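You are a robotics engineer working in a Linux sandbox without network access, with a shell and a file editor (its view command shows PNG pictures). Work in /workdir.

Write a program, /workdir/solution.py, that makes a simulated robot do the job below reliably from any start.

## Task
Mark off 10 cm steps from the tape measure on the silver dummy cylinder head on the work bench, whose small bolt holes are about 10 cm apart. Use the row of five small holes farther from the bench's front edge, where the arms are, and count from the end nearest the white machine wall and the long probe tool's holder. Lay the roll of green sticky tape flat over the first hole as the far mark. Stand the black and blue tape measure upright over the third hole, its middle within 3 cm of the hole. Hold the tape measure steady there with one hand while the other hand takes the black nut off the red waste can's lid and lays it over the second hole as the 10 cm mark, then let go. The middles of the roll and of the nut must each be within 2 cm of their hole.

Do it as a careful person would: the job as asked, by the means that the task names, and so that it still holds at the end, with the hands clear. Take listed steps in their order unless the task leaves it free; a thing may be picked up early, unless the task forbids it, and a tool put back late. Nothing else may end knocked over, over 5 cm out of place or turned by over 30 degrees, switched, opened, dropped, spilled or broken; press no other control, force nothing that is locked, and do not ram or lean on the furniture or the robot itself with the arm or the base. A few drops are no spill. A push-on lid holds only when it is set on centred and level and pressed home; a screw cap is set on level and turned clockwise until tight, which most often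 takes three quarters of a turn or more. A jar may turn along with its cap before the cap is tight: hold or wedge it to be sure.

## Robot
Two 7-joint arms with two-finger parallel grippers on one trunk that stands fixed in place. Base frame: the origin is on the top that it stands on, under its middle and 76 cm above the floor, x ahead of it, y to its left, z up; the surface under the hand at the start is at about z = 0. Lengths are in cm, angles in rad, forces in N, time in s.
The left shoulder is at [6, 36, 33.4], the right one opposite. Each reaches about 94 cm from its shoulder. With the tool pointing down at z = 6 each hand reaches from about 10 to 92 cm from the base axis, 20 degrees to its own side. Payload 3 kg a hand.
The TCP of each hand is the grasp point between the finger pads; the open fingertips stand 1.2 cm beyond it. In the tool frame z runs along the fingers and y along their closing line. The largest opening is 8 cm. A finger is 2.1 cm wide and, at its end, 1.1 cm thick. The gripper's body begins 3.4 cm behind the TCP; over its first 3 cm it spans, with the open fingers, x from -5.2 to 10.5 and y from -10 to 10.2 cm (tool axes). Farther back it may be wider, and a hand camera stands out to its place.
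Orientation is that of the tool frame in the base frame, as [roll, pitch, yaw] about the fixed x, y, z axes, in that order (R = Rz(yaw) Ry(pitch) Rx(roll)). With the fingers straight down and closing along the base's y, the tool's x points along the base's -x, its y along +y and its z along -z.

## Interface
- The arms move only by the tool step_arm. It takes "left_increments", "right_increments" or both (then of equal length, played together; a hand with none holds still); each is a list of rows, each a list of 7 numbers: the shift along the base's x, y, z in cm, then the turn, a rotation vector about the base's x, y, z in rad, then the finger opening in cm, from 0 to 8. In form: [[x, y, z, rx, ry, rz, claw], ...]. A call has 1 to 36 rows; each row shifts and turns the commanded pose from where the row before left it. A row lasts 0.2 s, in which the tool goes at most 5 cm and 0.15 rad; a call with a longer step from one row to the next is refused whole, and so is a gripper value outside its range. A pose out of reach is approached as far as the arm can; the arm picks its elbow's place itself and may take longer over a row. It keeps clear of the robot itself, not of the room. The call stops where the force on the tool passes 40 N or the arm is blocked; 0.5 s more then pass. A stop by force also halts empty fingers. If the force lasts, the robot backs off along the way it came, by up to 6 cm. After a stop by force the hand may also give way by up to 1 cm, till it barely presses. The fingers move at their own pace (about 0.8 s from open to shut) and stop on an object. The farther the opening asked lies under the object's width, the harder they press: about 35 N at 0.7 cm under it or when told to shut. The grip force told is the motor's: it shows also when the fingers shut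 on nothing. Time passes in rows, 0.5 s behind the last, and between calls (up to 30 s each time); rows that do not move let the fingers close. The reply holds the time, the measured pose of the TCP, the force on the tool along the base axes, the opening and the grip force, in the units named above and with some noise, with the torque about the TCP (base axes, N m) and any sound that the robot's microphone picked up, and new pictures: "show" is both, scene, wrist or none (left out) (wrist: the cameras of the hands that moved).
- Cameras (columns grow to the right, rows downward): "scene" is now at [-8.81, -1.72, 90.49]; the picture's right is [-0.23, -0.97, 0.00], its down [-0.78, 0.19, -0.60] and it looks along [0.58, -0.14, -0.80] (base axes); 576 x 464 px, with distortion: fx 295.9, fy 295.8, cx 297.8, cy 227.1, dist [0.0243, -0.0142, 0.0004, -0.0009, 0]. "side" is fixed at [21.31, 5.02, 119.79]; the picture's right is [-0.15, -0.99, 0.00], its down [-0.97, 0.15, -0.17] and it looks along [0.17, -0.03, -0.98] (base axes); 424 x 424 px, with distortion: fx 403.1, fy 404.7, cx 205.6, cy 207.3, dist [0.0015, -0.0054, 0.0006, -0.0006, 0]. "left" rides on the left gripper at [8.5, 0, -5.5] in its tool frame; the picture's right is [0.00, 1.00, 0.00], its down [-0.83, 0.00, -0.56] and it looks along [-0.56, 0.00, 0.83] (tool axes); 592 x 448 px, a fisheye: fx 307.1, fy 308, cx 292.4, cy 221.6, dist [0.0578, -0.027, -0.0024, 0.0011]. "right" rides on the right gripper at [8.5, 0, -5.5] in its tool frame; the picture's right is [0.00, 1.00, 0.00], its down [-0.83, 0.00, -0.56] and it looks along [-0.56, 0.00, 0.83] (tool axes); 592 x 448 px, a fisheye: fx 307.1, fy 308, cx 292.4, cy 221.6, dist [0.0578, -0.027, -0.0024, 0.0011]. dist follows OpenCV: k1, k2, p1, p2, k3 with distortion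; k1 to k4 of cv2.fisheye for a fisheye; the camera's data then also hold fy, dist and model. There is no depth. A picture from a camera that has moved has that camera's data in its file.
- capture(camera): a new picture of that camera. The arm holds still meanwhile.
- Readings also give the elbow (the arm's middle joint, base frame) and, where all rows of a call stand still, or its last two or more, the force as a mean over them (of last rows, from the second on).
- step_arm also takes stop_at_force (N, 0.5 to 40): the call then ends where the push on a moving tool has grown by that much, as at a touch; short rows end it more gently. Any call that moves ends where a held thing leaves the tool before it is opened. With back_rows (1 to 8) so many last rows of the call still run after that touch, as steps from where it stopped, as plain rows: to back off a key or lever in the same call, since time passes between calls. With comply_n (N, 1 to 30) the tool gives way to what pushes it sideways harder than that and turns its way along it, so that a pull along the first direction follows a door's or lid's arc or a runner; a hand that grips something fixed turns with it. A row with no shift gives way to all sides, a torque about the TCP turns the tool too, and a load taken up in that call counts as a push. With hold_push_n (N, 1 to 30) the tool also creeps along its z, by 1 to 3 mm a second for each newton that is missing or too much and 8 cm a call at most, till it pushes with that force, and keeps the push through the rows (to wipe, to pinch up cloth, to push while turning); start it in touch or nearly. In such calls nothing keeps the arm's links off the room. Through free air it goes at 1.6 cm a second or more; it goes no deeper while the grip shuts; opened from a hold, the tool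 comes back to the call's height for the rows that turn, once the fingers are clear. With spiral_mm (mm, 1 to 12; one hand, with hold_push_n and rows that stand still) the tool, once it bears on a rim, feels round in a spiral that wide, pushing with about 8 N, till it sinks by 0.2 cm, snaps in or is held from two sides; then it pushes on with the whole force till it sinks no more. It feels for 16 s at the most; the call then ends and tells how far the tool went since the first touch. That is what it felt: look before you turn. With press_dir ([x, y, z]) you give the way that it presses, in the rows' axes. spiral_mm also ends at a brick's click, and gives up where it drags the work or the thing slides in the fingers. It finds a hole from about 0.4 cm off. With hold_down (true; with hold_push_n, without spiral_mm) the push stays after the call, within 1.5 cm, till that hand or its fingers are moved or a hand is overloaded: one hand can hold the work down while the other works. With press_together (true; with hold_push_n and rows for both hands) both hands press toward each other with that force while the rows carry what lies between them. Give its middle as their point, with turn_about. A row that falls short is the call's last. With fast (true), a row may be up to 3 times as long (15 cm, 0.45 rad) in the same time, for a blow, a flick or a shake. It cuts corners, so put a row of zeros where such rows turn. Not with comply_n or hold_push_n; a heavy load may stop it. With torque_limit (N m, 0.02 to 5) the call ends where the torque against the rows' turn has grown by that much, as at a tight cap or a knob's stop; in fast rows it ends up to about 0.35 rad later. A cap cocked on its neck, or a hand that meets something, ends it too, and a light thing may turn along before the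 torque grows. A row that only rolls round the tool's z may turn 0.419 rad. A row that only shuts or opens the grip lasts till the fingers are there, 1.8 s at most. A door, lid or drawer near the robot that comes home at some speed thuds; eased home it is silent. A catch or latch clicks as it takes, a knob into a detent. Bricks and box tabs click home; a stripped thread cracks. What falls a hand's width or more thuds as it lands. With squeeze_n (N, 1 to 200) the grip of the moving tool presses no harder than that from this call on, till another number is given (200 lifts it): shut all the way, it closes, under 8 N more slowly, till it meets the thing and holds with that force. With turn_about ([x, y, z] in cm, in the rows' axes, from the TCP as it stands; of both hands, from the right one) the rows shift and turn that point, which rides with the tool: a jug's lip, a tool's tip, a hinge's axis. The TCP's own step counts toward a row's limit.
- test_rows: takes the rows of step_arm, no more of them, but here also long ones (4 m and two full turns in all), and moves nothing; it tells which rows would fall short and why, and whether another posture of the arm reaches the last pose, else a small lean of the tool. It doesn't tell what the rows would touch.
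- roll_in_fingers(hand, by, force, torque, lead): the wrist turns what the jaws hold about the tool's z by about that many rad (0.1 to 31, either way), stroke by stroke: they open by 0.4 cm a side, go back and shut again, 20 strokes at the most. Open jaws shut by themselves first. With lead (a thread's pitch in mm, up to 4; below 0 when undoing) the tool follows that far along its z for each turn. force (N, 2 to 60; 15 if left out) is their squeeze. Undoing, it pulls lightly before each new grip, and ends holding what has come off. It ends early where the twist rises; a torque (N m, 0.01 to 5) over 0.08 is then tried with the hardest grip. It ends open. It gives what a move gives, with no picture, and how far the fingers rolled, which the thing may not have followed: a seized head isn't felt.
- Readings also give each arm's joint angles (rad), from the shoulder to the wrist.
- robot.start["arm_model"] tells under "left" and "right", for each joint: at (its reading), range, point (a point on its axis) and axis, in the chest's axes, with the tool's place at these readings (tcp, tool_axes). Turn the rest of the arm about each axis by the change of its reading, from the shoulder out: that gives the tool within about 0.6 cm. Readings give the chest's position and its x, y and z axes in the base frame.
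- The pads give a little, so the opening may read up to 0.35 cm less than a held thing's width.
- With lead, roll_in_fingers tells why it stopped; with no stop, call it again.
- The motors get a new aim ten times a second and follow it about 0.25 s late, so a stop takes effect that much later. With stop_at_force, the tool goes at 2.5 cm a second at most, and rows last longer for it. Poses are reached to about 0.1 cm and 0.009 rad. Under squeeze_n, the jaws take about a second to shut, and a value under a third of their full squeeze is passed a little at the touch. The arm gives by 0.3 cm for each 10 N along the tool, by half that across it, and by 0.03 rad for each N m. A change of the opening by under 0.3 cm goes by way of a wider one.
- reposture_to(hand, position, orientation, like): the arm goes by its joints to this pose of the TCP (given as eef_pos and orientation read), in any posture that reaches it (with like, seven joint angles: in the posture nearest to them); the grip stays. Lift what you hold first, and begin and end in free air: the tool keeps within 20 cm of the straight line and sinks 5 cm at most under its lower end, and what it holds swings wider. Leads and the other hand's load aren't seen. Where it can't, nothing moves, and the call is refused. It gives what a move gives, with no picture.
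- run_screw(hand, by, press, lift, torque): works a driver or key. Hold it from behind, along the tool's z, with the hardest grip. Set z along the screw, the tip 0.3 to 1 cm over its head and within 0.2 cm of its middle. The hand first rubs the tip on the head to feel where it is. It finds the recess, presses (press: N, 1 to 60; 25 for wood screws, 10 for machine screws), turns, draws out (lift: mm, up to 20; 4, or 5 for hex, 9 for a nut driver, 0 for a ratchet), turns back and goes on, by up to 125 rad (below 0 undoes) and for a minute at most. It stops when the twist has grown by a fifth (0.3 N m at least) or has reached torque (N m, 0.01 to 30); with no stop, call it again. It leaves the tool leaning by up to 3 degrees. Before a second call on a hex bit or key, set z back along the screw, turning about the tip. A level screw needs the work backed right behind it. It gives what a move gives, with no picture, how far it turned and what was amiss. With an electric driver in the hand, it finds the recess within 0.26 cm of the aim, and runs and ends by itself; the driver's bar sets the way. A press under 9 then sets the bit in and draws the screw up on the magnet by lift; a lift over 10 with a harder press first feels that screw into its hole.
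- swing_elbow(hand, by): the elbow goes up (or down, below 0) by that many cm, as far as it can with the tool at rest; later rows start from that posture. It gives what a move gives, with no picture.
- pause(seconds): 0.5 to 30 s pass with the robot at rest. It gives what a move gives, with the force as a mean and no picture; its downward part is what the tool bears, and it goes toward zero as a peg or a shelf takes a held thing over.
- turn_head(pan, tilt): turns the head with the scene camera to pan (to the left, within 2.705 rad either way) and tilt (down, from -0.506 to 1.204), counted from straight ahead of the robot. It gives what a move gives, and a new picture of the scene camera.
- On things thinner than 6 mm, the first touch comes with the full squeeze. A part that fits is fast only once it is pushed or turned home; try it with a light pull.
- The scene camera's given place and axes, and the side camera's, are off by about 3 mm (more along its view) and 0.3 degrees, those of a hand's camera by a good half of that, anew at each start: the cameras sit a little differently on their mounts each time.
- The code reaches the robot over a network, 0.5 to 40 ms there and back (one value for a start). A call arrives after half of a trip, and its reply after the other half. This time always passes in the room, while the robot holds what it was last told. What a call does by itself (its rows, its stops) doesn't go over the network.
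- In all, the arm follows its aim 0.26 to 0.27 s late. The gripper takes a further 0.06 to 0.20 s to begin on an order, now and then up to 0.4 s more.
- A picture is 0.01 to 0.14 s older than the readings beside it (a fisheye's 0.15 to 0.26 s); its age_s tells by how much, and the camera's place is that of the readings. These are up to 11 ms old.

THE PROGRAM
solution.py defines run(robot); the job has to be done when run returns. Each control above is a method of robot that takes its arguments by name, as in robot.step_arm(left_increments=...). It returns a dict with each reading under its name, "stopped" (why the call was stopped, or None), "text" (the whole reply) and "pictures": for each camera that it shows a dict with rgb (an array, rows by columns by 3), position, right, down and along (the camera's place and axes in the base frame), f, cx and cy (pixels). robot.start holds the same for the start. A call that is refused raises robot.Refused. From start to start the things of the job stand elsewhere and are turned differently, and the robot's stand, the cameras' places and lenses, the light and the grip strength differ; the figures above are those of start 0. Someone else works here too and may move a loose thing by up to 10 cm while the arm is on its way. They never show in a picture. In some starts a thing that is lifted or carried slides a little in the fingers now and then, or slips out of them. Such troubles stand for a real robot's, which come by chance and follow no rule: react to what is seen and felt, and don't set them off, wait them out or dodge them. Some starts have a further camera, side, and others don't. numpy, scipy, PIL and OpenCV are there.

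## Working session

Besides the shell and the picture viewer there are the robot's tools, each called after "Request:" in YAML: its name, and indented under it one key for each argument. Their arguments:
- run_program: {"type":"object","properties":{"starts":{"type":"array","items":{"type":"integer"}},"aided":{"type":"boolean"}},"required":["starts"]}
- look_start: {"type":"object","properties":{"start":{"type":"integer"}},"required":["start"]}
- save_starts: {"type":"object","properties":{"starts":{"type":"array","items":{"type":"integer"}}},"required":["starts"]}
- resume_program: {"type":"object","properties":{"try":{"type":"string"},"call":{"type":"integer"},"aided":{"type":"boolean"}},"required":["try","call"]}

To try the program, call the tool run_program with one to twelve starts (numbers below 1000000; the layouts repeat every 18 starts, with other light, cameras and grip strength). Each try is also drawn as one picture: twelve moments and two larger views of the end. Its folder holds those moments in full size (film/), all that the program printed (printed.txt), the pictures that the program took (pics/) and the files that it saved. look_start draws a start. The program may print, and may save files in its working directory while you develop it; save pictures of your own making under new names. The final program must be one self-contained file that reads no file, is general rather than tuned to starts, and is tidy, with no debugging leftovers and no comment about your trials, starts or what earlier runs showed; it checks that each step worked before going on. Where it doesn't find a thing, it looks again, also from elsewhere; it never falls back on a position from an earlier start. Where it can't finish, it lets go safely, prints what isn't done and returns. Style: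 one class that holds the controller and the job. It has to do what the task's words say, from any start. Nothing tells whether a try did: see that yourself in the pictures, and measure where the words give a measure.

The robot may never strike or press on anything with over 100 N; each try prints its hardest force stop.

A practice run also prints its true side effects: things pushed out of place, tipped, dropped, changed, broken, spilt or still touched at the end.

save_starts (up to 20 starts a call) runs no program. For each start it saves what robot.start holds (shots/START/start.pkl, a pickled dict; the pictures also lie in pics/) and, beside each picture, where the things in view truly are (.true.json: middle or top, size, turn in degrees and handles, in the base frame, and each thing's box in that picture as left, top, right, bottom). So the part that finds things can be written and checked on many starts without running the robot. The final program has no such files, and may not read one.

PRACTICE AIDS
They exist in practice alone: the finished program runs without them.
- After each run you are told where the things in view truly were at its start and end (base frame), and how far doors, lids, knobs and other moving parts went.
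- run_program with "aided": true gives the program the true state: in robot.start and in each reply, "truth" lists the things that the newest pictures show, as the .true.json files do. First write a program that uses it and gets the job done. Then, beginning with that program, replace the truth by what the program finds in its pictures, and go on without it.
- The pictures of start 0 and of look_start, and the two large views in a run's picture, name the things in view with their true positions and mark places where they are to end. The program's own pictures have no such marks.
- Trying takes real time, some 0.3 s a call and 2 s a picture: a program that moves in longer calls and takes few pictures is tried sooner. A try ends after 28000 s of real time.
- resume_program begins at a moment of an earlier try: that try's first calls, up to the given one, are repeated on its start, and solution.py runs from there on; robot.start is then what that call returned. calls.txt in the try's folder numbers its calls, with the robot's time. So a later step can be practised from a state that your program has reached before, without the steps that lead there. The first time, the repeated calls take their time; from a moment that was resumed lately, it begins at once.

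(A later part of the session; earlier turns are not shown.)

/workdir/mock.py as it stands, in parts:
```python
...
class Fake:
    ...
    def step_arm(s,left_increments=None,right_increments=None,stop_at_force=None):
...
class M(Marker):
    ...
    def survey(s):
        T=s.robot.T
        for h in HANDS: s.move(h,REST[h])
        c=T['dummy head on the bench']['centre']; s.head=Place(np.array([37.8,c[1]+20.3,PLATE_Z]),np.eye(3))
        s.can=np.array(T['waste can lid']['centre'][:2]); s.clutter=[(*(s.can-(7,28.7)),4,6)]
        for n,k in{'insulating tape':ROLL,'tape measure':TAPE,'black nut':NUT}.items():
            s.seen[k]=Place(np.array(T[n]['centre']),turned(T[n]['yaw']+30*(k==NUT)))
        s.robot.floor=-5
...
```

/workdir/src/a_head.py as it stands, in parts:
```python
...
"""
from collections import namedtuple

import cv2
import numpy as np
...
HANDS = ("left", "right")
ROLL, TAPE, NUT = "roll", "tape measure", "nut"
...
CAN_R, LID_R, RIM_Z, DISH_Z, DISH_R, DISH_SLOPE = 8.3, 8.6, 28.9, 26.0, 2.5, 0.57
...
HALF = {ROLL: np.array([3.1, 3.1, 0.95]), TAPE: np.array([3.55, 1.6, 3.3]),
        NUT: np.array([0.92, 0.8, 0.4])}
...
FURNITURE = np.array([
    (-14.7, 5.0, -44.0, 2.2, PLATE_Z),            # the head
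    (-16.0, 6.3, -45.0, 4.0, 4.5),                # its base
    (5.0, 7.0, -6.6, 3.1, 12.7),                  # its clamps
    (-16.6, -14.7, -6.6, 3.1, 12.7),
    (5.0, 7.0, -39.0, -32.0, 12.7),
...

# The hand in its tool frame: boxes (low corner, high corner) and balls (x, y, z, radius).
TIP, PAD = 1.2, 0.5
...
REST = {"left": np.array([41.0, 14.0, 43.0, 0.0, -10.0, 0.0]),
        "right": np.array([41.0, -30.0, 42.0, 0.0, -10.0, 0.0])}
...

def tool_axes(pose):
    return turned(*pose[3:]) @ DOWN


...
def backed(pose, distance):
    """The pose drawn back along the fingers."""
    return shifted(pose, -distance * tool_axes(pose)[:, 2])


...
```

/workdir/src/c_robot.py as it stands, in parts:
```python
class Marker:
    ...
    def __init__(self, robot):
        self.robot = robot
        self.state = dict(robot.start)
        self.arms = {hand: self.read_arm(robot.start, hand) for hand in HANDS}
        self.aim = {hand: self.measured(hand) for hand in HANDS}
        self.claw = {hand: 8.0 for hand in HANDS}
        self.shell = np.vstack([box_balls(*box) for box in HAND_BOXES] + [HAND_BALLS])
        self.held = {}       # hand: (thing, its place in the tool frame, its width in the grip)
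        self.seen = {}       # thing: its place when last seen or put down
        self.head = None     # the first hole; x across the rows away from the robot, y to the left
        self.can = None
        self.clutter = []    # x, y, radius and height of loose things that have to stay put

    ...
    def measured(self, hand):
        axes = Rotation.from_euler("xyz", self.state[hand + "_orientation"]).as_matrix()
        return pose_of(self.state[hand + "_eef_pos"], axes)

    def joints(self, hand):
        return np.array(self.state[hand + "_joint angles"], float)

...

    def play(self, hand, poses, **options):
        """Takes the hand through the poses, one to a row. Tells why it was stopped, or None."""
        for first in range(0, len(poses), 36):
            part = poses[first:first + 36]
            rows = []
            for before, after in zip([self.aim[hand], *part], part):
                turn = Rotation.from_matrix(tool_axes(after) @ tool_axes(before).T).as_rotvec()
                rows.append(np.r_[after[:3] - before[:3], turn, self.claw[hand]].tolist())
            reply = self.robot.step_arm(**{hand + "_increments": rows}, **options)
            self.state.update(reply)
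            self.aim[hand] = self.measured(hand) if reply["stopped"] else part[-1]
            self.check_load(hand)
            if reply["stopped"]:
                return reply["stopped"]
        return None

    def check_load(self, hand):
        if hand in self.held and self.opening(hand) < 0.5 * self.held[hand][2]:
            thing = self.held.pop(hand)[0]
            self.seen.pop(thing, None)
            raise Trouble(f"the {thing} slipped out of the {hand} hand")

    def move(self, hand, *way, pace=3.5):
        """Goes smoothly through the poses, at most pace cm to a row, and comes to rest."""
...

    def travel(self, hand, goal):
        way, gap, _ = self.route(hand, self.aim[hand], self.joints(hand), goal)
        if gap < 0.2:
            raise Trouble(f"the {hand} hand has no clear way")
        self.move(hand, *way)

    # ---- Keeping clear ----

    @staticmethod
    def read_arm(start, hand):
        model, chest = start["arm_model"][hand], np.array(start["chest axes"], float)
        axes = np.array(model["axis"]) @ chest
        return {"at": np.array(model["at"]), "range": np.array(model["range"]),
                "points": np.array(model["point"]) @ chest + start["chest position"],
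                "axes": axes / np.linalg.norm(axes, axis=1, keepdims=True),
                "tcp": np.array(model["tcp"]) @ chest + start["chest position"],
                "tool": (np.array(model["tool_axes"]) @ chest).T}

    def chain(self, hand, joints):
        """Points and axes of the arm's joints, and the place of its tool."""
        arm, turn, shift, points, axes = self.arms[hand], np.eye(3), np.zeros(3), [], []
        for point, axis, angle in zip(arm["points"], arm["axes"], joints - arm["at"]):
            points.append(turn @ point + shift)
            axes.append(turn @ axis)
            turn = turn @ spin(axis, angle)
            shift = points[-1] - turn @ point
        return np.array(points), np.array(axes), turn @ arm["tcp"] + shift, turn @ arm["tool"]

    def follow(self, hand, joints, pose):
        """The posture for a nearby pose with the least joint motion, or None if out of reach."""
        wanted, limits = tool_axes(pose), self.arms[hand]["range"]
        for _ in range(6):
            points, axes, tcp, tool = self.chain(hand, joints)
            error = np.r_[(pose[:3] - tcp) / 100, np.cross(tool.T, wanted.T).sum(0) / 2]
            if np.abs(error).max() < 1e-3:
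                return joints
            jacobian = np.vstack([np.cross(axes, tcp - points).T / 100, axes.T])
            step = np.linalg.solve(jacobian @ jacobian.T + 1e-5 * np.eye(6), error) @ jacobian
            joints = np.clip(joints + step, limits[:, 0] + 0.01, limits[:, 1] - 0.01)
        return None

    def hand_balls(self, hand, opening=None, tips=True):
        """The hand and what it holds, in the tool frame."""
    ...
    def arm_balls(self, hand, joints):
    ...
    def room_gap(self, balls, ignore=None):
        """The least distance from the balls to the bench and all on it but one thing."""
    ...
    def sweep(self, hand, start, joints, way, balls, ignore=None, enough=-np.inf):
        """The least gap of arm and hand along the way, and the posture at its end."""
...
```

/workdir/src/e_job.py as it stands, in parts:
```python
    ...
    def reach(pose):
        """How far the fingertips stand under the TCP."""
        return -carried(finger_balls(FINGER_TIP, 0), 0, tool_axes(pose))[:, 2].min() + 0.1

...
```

```bash
cd /workdir && cat > t10.py <<'E'
from mock import *
f=Fake(0); m=M(f); f.m=m; m.out=[]; f.floor=-5
m.survey()
np.set_printoptions(precision=2,suppress=True,linewidth=170)
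print(m.arms['left']['range'].T)
def swing(h,q,pose,dy):
    y0=m.chain(h,q)[0][3][1]
    for _ in range(400):
        P,A,t,R=m.chain(h,q); J=np.vstack([np.cross(A,t-P).T/100,A.T]); n=np.linalg.svd(J)[2][-1]
        e=m.chain(h,q+0.01*n)[0][3][1]-P[3][1]
        if abs(P[3][1]-y0)>=abs(dy): break
        q=m.follow(h,q+0.02*n*np.sign(e*dy),pose)
    return q
for h in HANDS: print(h,m.joints(h),m.chain(h,m.joints(h))[0][3])
nut=[np.array([45.72,31.66,27.56,y,8,0]) for y in(-35,-95,25)]
q0=m.joints('left')
m.aim['right']=np.array([41,-70,42,0,0,0.]); m.state['right_joint angles']=m.follow('right',m.follow('right',m.joints('right'),np.array([41,-50,42,0,0,0.])),m.aim['right'])
for dy in(0,-4,-7,-10,-13):
    q=swing('left',q0,REST['left'],dy); print('dy',dy,q,m.chain('left',q)[0][3])
    for p in nut+[np.array([37.8,-21,12.7,-90,8,0.]),np.array([46,14,1.5,-70,-10,0.]),np.array([59.8,5,1.5,0,25,0.]),np.array([47,20,1.5,-60,0,0.]),np.array([37.8,-1.4,13,0,25,0.])]:
        g,q2=m.sweep('left',REST['left'],q,[backed(p,9),p],m.hand_balls('left',3,tips=False),NUT)
        print('   ',p,q2 is not None and round(m.room_gap(m.arm_balls('left',q2)),1),q2)
E
OMP_NUM_THREADS=1 python3 t10.py 0
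```

```text
[[-2.86 -1.73 -2.86  0.1  -2.86 -0.58 -3.65]
 [ 2.86  1.73  2.86  3.04  2.86  3.12  2.08]]
left [ 0.35 -0.37  0.14  2.17  0.13  1.49  0.46] [ 2.07 36.19 65.84]
right [ 0.07 -0.53  0.07  2.34  0.06  1.51  0.12] [ -2.96 -36.06  64.83]
dy 0 [ 0.35 -0.37  0.14  2.17  0.13  1.49  0.46] [ 2.07 36.19 65.84]
    [ 45.72  31.66  27.56 -35.     8.     0.  ] -0.3 [ 0.33 -0.45 -0.25  2.71 -0.06  0.75 -0.47]
    [ 45.72  31.66  27.56 -95.     8.     0.  ] -3.4 [ 0.54 -0.42 -0.48  2.63 -0.07  0.9  -1.52]
    [45.72 31.66 27.56 25.    8.    0.  ] 3.6 [ 0.1  -0.44  0.03  2.71 -0.09  0.75  0.62]
    [ 37.8 -21.   12.7 -90.    8.    0. ] 2.6 [ 0.7   0.57  0.36  1.91 -0.21  0.58 -0.4 ]
    [ 46.   14.    1.5 -70.  -10.    0. ] -0.6 [ 0.44  0.47  0.06  2.4  -0.34  0.43 -0.41]
    [59.8  5.   1.5  0.  25.   0. ] 2.3 [ 0.6   0.72 -0.15  1.99 -1.15  0.11  1.63]
    [ 47.   20.    1.5 -60.    0.    0. ] -5.2 [ 0.36  0.43  0.01  2.55 -0.02  0.17 -0.66]
    [37.8 -1.4 13.   0.  25.   0. ] -4.5 [ 0.02  0.26  0.84  2.47 -1.28  0.53  1.96]
dy -4 [-0.04 -0.41  0.47  2.17  0.25  1.51  0.35] [ 0.19 32.01 65.3 ]
    [ 45.72  31.66  27.56 -35.     8.     0.  ] 3.9 [-0.01 -0.44  0.1   2.71  0.16  0.76 -0.64]
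    [ 45.72  31.66  27.56 -95.     8.     0.  ] 1.1 [ 0.18 -0.38 -0.12  2.62  0.12  0.9  -1.66]
    [45.72 31.66 27.56 25.    8.    0.  ] 8.1 [-0.26 -0.47  0.41  2.71  0.16  0.76  0.44]
    [ 37.8 -21.   12.7 -90.    8.    0. ] 1.3 [ 0.44  0.65  0.64  1.9  -0.5   0.64 -0.21]
    [ 46.   14.    1.5 -70.  -10.    0. ] -1.7 [ 0.12  0.5   0.34  2.37 -0.63  0.5  -0.21]
    [59.8  5.   1.5  0.  25.   0. ] -1.1 [ 0.23  0.74  0.24  1.96 -1.46  0.32  1.76]
    [ 47.   20.    1.5 -60.    0.    0. ] -5.7 [ 0.1   0.45  0.19  2.53 -0.43  0.19 -0.35]
    [37.8 -1.4 13.   0.  25.   0. ] -6.9 [-1.02 -0.43  2.02  2.59  0.01  0.14  1.07]
dy -7 [-0.25 -0.47  0.64  2.16  0.33  1.54  0.27] [-0.9  29.12 64.59]
    [ 45.72  31.66  27.56 -35.     8.     0.  ] 6.1 [-0.19 -0.46  0.29  2.71  0.28  0.77 -0.73]
    [ 45.72  31.66  27.56 -95.     8.     0.  ] 3.1 [ 0.   -0.38  0.06  2.62  0.2   0.91 -1.73]
    [45.72 31.66 27.56 25.    8.    0.  ] 8.9 [-0.46 -0.52  0.61  2.7   0.31  0.78  0.33]
    [ 37.8 -21.   12.7 -90.    8.    0. ] 0.7 [ 0.33  0.72  0.78  1.88 -0.66  0.69 -0.12]
    [ 46.   14.    1.5 -70.  -10.    0. ] -2.1 [-0.05  0.54  0.5   2.36 -0.77  0.56 -0.11]
    [59.8  5.   1.5  0.  25.   0. ] -2.3 [ 0.04  0.79  0.45  1.95 -1.57  0.44  1.77]
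    [ 47.   20.    1.5 -60.    0.    0. ] -7.0 [-0.06  0.47  0.31  2.51 -0.64  0.23 -0.2 ]
    [37.8 -1.4 13.   0.  25.   0. ] -6.8 [-0.92 -0.54  2.    2.57  0.49  0.17  0.71]
dy -10 [-0.43 -0.54  0.77  2.16  0.4   1.58  0.19] [-1.73 26.09 63.56]
    [ 45.72  31.66  27.56 -35.     8.     0.  ] 6.4 [-0.34 -0.48  0.44  2.7   0.38  0.8  -0.8 ]
    [ 45.72  31.66  27.56 -95.     8.     0.  ] 4.6 [-0.14 -0.38  0.2   2.62  0.27  0.92 -1.78]
    [45.72 31.66 27.56 25.    8.    0.  ] 9.4 [-0.62 -0.59  0.78  2.69  0.46  0.82  0.22]
    [ 37.8 -21.   12.7 -90.    8.    0. ] 0.5 [ 0.23  0.8   0.89  1.87 -0.8   0.75 -0.05]
    [ 46.   14.    1.5 -70.  -10.    0. ] -3.4 [-0.2   0.6   0.63  2.34 -0.9   0.62 -0.04]
    [59.8  5.   1.5  0.  25.   0. ] 3.1 [-2.08 -0.82  2.72  2.08  0.55 -0.02  0.26]
    [ 47.   20.    1.5 -60.    0.    0. ] -8.0 [-0.21  0.5   0.44  2.48 -0.82  0.28 -0.07]
    [37.8 -1.4 13.   0.  25.   0. ] -6.9 [-0.82 -0.7   1.96  2.52  0.91  0.28  0.4 ]
dy -13 [-0.58 -0.62  0.86  2.15  0.48  1.62  0.12] [-2.31 23.13 62.26]
    [ 45.72  31.66  27.56 -35.     8.     0.  ] 6.7 [-0.47 -0.51  0.57  2.69  0.47  0.82 -0.87]
    [ 45.72  31.66  27.56 -95.     8.     0.  ] 5.1 [-0.27 -0.39  0.32  2.62  0.33  0.94 -1.82]
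    [45.72 31.66 27.56 25.    8.    0.  ] 9.8 [-0.76 -0.68  0.91  2.68  0.6   0.88  0.11]
    [ 37.8 -21.   12.7 -90.    8.    0. ] 4.1 [-1.4  -0.7   2.39  1.87  0.8   0.75 -1.03]
    [ 46.   14.    1.5 -70.  -10.    0. ] -5.9 [-0.33  0.67  0.76  2.33 -1.01  0.7   0.03]
    [59.8  5.   1.5  0.  25.   0. ] 0.7 [-1.94 -0.88  2.62  2.01  1.02  0.06 -0.1 ]
    [ 47.   20.    1.5 -60.    0.    0. ] -8.8 [-0.36  0.55  0.57  2.46 -0.97  0.35  0.03]
    [37.8 -1.4 13.   0.  25.   0. ] -6.8 [-0.73 -0.92  1.88  2.48  1.21  0.46  0.22]
```

```bash
cd /workdir && cp -r src src_v1 && python3 - <<'E'
import re
s=open('src/a_head.py').read()
i=s.index('# The hand in its tool frame')
s=s[:i]+'''# The hand in its tool frame: boxes (low corner, high corner, rounding) and balls (x, y, z, radius).
TIP, PAD = 1.2, 0.5
HAND_BOXES = (((-2.2, -10.2, -7.0), (2.2, 10.2, -3.4), 1.2),
              ((-2.2, -10.2, -12.0), (2.2, 10.2, -7.0), 2.2),
              ((-5.3, -1.8, -7.8), (-2.2, 1.8, -4.0), 0.4))
HAND_BALLS = ((8.8, -0.6, -6.2, 1.9), (8.8, 0.6, -6.2, 1.9), (6.2, 0, -7.5, 0.9), (4, 0, -8.4, 1.0),
              (0, 0, -13.5, 4.6), (0, 0, -17, 4.6), (0, 0, -20.7, 4.8), (0, 0, -24.5, 4.6))
FINGER_TIP = ((-0.9, 0.0, -0.3), (0.9, 1.2, TIP), 0.1)
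FINGER_ROOT = ((-1.1, 0.8, -3.4), (1.1, 2.7, -1.6), 0.2)
# The forearm's balls: distance from the wrist toward the elbow, distance to the side, radius.
FOREARM = np.array([(0, 0, 5.4), (0, 4, 5.4), (0, 8, 5.4), (5, 9, 4), (10, 8.5, 4), (15, 6.5, 4.5),
                    (20, 2.5, 6), (24, 0, 6.3), (28, 0, 6.3), (32, 0, 6.3), (37, 0, 6.3)])
ARM_MARGIN = 0.7
REST = {"left": np.array([41.0, 16.0, 43.0, 0.0, -10.0, 0.0]),
        "right": np.array([41.0, -38.0, 42.0, 0.0, -10.0, 0.0])}
DOWN = np.diag([-1.0, 1.0, -1.0])
AHEAD, LEFT, UP = np.eye(3)

Place = namedtuple("Place", "middle axes")
Grasp = namedtuple("Grasp", "hand pose opening width")


class Trouble(Exception):
    """A step failed in a way that another try may mend."""


class GiveUp(Exception):
    """The job can't be finished."""


def spin(axis, angle):
    """The rotations about a unit axis by the angles, in rad."""
    cross = np.array([[0, -axis[2], axis[1]], [axis[2], 0, -axis[0]], [-axis[1], axis[0], 0]])
    angle = np.asarray(angle)[..., None, None]
    return np.eye(3) + np.sin(angle) * cross + (1 - np.cos(angle)) * (cross @ cross)


def turned(yaw):
    return spin(UP, np.radians(yaw))


def heading_of(axes):
    return np.degrees(np.arctan2(axes[1, 0], axes[0, 0]))


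def tool_axes(pose):
    yaw, lean, side = np.moveaxis(np.radians(pose[..., 3:]), -1, 0)
    return spin(UP, yaw) @ spin(AHEAD, side) @ spin(LEFT, -lean) @ DOWN


def pose_of(position, axes):
    yaw, side, pitch = Rotation.from_matrix(axes @ DOWN).as_euler("ZXY", degrees=True)
    return np.array([*position, yaw, -pitch, side])


def shifted(pose, shift):
    return np.concatenate([pose[..., :3] + shift, pose[..., 3:]], axis=-1)


def backed(pose, distance):
    """The pose drawn back along the fingers."""
    return shifted(pose, -distance * tool_axes(pose)[..., 2])


def box_balls(low, high, radius):
    """Balls that line a box with rounded edges."""
    low, high = np.add(low, radius), np.subtract(high, radius)
    lines = [np.linspace(a, b, int(np.ceil((b - a) / 2.4)) + 1) for a, b in zip(low, high)]
    points = np.stack(np.meshgrid(*lines), -1).reshape(-1, 3)
    return np.c_[points, np.full(len(points), radius)]


def finger_balls(box, opening):
    one = box_balls(*box) + (0, opening / 2, 0, 0)
    return np.vstack([one, one * (1, -1, 1, 1)])


def with_radii(points, radii):
    return np.concatenate([points, np.broadcast_to(radii[:, None], (*points.shape[:-1], 1))], -1)


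def carried(balls, pose):
    """Balls of the tool frame in the base frame, for one pose or many."""
    points = balls[:, :3] @ tool_axes(pose).swapaxes(-1, -2) + pose[..., None, :3]
    return with_radii(points, balls[:, 3])


def outside(*excess):
    """Signed distance to a solid, from how far a point lies beyond each pair of its faces."""
    most = reduce(np.maximum, excess)
    return np.sqrt(sum(np.maximum(part, 0) ** 2 for part in excess)) + np.minimum(most, 0)


def apart(first, second):
    return float(np.linalg.norm(np.subtract(first[:2], second[:2])))


'''
s=s.replace("from collections import namedtuple\n","from collections import namedtuple\nfrom functools import reduce\n")
open('src/a_head.py','w').write(s)

s=open('src/c_robot.py').read()
i=s.index('    def travel(')
s=s[:i]+'''    def travel(self, hand, goal):
        way = self.route(hand, goal)
        if way is None:
            raise Trouble(f"the {hand} hand has no clear way")
        self.move(hand, *way)

    # ---- Keeping clear ----

    @staticmethod
    def read_arm(start, hand):
        model, chest = start["arm_model"][hand], np.array(start["chest axes"], float)
        axes = np.array(model["axis"]) @ chest
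        return {"at": np.array(model["at"]), "range": np.array(model["range"]).T,
                "points": np.array(model["point"]) @ chest + start["chest position"],
                "axes": axes / np.linalg.norm(axes, axis=1, keepdims=True),
                "tcp": np.array(model["tcp"]) @ chest + start["chest position"],
                "tool": (np.array(model["tool_axes"]) @ chest).T}

    def chain(self, hand, joints):
        """For each posture: the points and axes of the arm's joints, and the place of its tool."""
        arm, points, axes = self.arms[hand], [], []
        turn, shift = np.tile(np.eye(3), (len(joints), 1, 1)), 0.0
        for point, axis, angle in zip(arm["points"], arm["axes"], (joints - arm["at"]).T):
            points.append(turn @ point + shift)
            axes.append(turn @ axis)
            turn = turn @ spin(axis, angle)
            shift = points[-1] - turn @ point
        return np.stack(points, 1), np.stack(axes, 1), turn @ arm["tcp"] + shift, turn @ arm["tool"]

    def follow(self, hand, joints, poses):
        """The postures for nearby poses with the least joint motion, and which are in reach."""
        wanted, (low, high) = tool_axes(poses), self.arms[hand]["range"]
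        for _ in range(3):
            points, axes, tcp, tool = self.chain(hand, joints)
            error = np.c_[(poses[:, :3] - tcp) / 100, np.cross(tool, wanted, axis=1).sum(2) / 2]
            jacobian = np.concatenate([np.cross(axes, tcp[:, None] - points) / 100, axes], 2)
            square = jacobian.swapaxes(1, 2) @ jacobian + 1e-5 * np.eye(6)
            step = jacobian @ np.linalg.solve(square, error[..., None])
            joints = np.clip(joints + step[..., 0], low + 0.02, high - 0.02)
        return joints, np.abs(error).max(1) < 1e-3

    def hand_balls(self, hand, opening=None, tips=True):
        """The hand and what it holds, in the tool frame."""
        opening = self.claw[hand] if opening is None else opening
        if hand in self.held and tips:
            opening = self.held[hand].width
        balls = [self.shell, finger_balls(FINGER_ROOT, opening)]
        if tips:
            balls.append(finger_balls(FINGER_TIP, opening))
            if hand in self.held:
                thing, (middle, axes), _ = self.held[hand]
                load = box_balls(-HALF[thing], HALF[thing], 0.3)
                balls.append(with_radii(load[:, :3] @ axes.T + middle, load[:, 3]))
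        return np.vstack(balls)

    def arm_balls(self, hand, joints):
        points, axes, tcp, tool = self.chain(hand, joints)
        wrist, elbow = points[:, 4:5], points[:, 3:4]
        along = axes[:, 4:5] * np.sign((axes[:, 4:5] * (elbow - wrist)).sum(2, keepdims=True))
        side = axes[:, 5:6] * (1 if hand == "right" else -1)
        middles = [wrist + FOREARM[:, :1] * along + FOREARM[:, 1:2] * side,
                   elbow + np.array([[-6], [0], [6]]) * axes[:, 3:4],
                   (wrist + (tcp - 20.7 * tool[..., 2])[:, None]) / 2]
        radii = np.r_[FOREARM[:, 2], 6.3, 6.3, 6.3, 5.2] + ARM_MARGIN
        return with_radii(np.concatenate(middles, 1), radii)

    def other_arm(self, hand):
        other = HANDS[1 - HANDS.index(hand)]
        return np.vstack([carried(self.hand_balls(other), self.aim[other]),
                          self.arm_balls(other, self.joints(other)[None])[0]])

    def dish(self, points):
        """Height of the lid's dish under the points."""
        radius = np.linalg.norm(points[..., :2] - self.can, axis=-1)
        return np.minimum(DISH_Z + DISH_SLOPE * np.maximum(radius - DISH_R, 0), RIM_Z)

    def room_gaps(self, points, ignore=None):
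        """The distance from each point to the bench and all on it but one thing."""
        x, y, z = np.moveaxis(points, -1, 0)
        gaps = [z]
        if self.head is not None:
            u, v, _ = np.moveaxis((points - self.head.middle) @ self.head.axes, -1, 0)
            gaps += [outside(np.maximum(near - u, u - far), np.maximum(right - v, v - left), z - top)
                     for near, far, right, left, top in FURNITURE]
        if self.can is not None:
            u, v = x - self.can[0], y - self.can[1]
            radius = np.hypot(u, v)
            gaps.append(outside(radius - LID_R - 0.2, z - self.dish(points)))
            ears = outside(abs(u) - 3.0, abs(v) - LID_R - 2.4, abs(z - 25.5) - 3.4)
            gaps.append(np.maximum(ears, LID_R - radius))
        gaps += [outside(np.hypot(x - u, y - v) - radius, z - top)
                 for u, v, radius, top in self.clutter]
        for thing, (middle, axes) in self.seen.items():
            if thing != ignore:
                u, v, w = np.moveaxis(abs((points - middle) @ axes), -1, 0)
                a, b, c = HALF[thing]
                gaps.append(outside(np.hypot(u, v) - a, w - c) if thing == ROLL
                            else outside(u - a, v - b, w - c))
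        return reduce(np.minimum, gaps)

    def clearance(self, balls, other, ignore=None):
        """For each set of balls, the least distance to the room and to the other arm."""
        points = balls[..., :3]
        between = (cdist(points.reshape(-1, 3), other[:, :3]) - other[:, 3]).min(1)
        gaps = np.minimum(self.room_gaps(points, ignore), between.reshape(points.shape[:-1]))
        return (gaps - balls[..., 3]).min(-1)

    def sweep(self, hand, ways, joints, balls=None, ignore=None):
        """The least gap along each way, and the posture at its end. No balls: only the reach."""
        least, other = np.full(len(ways), np.inf), self.other_arm(hand)
        joints = np.broadcast_to(joints, (len(ways), 7))
        for start, goal in zip(ways.swapaxes(0, 1), ways.swapaxes(0, 1)[1:]):
            span = (abs(goal - start) / (2, 2, 2, 8, 8, 8)).max()
            for share in np.linspace(0, 1, int(span) + 2)[1:]:
                poses = start + (goal - start) * share
                joints, reached = self.follow(hand, joints, poses)
                least[~reached] = -np.inf
                if balls is not None:
                    body = np.concatenate([carried(balls, poses), self.arm_balls(hand, joints)], 1)
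                    least = np.minimum(least, self.clearance(body, other, ignore))
        return least, joints

    def ways(self, hand, goal):
        """Ways to the goal in groups: straight there, then over the top ever higher."""
        start = self.aim[hand]
        yield np.array([[start, goal]])
        lowest = max(start[2], goal[2])
        for height in [lowest, *np.arange(lowest + 4, max(lowest + 5, 46), 6)]:
            first, last = (shifted(pose, (height - pose[2]) * UP) for pose in (start, goal))
            middle = (first + last) / 2
            spots = (middle[:3], (first[0], last[1], height), (last[0], first[1], height),
                     (48, middle[1], height), (46, REST[hand][1] / 2, height))
            yield np.array([[start, first, np.r_[spot, angles], last, goal]
                            for spot in spots for angles in (middle[3:], start[3:], goal[3:])])

    def in_reach(self, hand, way):
        """Asks the robot whether it can take the hand along the way."""
        rows = self.rows(hand, way)
        return "every row is in reach" in self.robot.test_rows(**{hand + "_increments": rows})["text"]

    def route(self, hand, goal, balls=None, then=()):
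        """The lowest way to the goal with room to spare, or None."""
        balls = self.hand_balls(hand) if balls is None else balls
        ends = np.array([[pose, pose] for pose in (self.aim[hand], goal)])
        joints = self.sweep(hand, np.array([[self.aim[hand], goal]]), self.joints(hand))[1]
        at_ends = self.sweep(hand, ends, np.vstack([self.joints(hand), joints]), balls)[0]
        wanted = np.clip(at_ends.min() - 0.2, 0.5, 2.5)
        best, best_gap = None, min(0.3, at_ends[0] - 0.1)
        for ways in self.ways(hand, goal):
            gaps = np.minimum(self.sweep(hand, ways, self.joints(hand), balls)[0], wanted)
            for index in np.argsort(-gaps, kind="stable")[:3]:
                if gaps[index] > best_gap + 0.1 and self.in_reach(hand, [*ways[index, 1:], *then]):
                    best, best_gap = ways[index, 1:], gaps[index]
            if best_gap > wanted - 0.2:
                break
        return best

'''
s=s.replace('''    def play(self, hand, poses, **options):
        """Takes the hand through the poses, one to a row. Tells why it was stopped, or None."""
        for first in range(0, len(poses), 36):
            part = poses[first:first + 36]
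            rows = []
            for before, after in zip([self.aim[hand], *part], part):
                turn = Rotation.from_matrix(tool_axes(after) @ tool_axes(before).T).as_rotvec()
                rows.append(np.r_[after[:3] - before[:3], turn, self.claw[hand]].tolist())
            reply = self.robot.step_arm(**{hand + "_increments": rows}, **options)
''','''    def rows(self, hand, poses):
        rows = []
        for before, after in zip([self.aim[hand], *poses], poses):
            turn = Rotation.from_matrix(tool_axes(after) @ tool_axes(before).T).as_rotvec()
            rows.append(np.r_[after[:3] - before[:3], turn, self.claw[hand]].tolist())
        return rows

    def play(self, hand, poses, **options):
        """Takes the hand through the poses, one to a row. Tells why it was stopped, or None."""
        for first in range(0, len(poses), 36):
            part = poses[first:first + 36]
            reply = self.robot.step_arm(**{hand + "_increments": self.rows(hand, part)}, **options)
''')
s=s.replace("self.held = {}       # hand: (thing, its place in the tool frame, its width in the grip)","self.held = {}       # hand: its load, whose place is in the tool frame")
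s=s.replace("0.5 * self.held[hand][2]","0.5 * self.held[hand].width").replace("self.held.pop(hand)[0]","self.held.pop(hand).thing")
s=s.replace('''        axes = Rotation.from_euler("xyz", self.state[hand + "_orientation"]).as_matrix()
        return pose_of(self.state[hand + "_eef_pos"], axes)
''','''        axes = Rotation.from_euler("xyz", self.state[hand + "_orientation"]).as_matrix()
        pose = pose_of(self.state[hand + "_eef_pos"], axes)
        pose[3] = usable_yaw(hand, pose[3])
        return pose
''')
open('src/c_robot.py','w').write(s)
s=open('src/a_head.py').read()
s=s.replace('Grasp = namedtuple("Grasp", "hand pose opening width")\n','Grasp = namedtuple("Grasp", "hand pose opening width")\nLoad = namedtuple("Load", "thing place width")\n')
s=s.replace('''def tool_axes(pose):''','''def usable_yaw(hand, yaw):
    """The same direction, within the full turn that suits the hand's wrist."""
    middle = 60 if hand == "right" else -60
    return (yaw - middle + 180) % 360 + middle - 180


def tool_axes(pose):''')
open('src/a_head.py','w').write(s)
E
```

```text
(no output)
```

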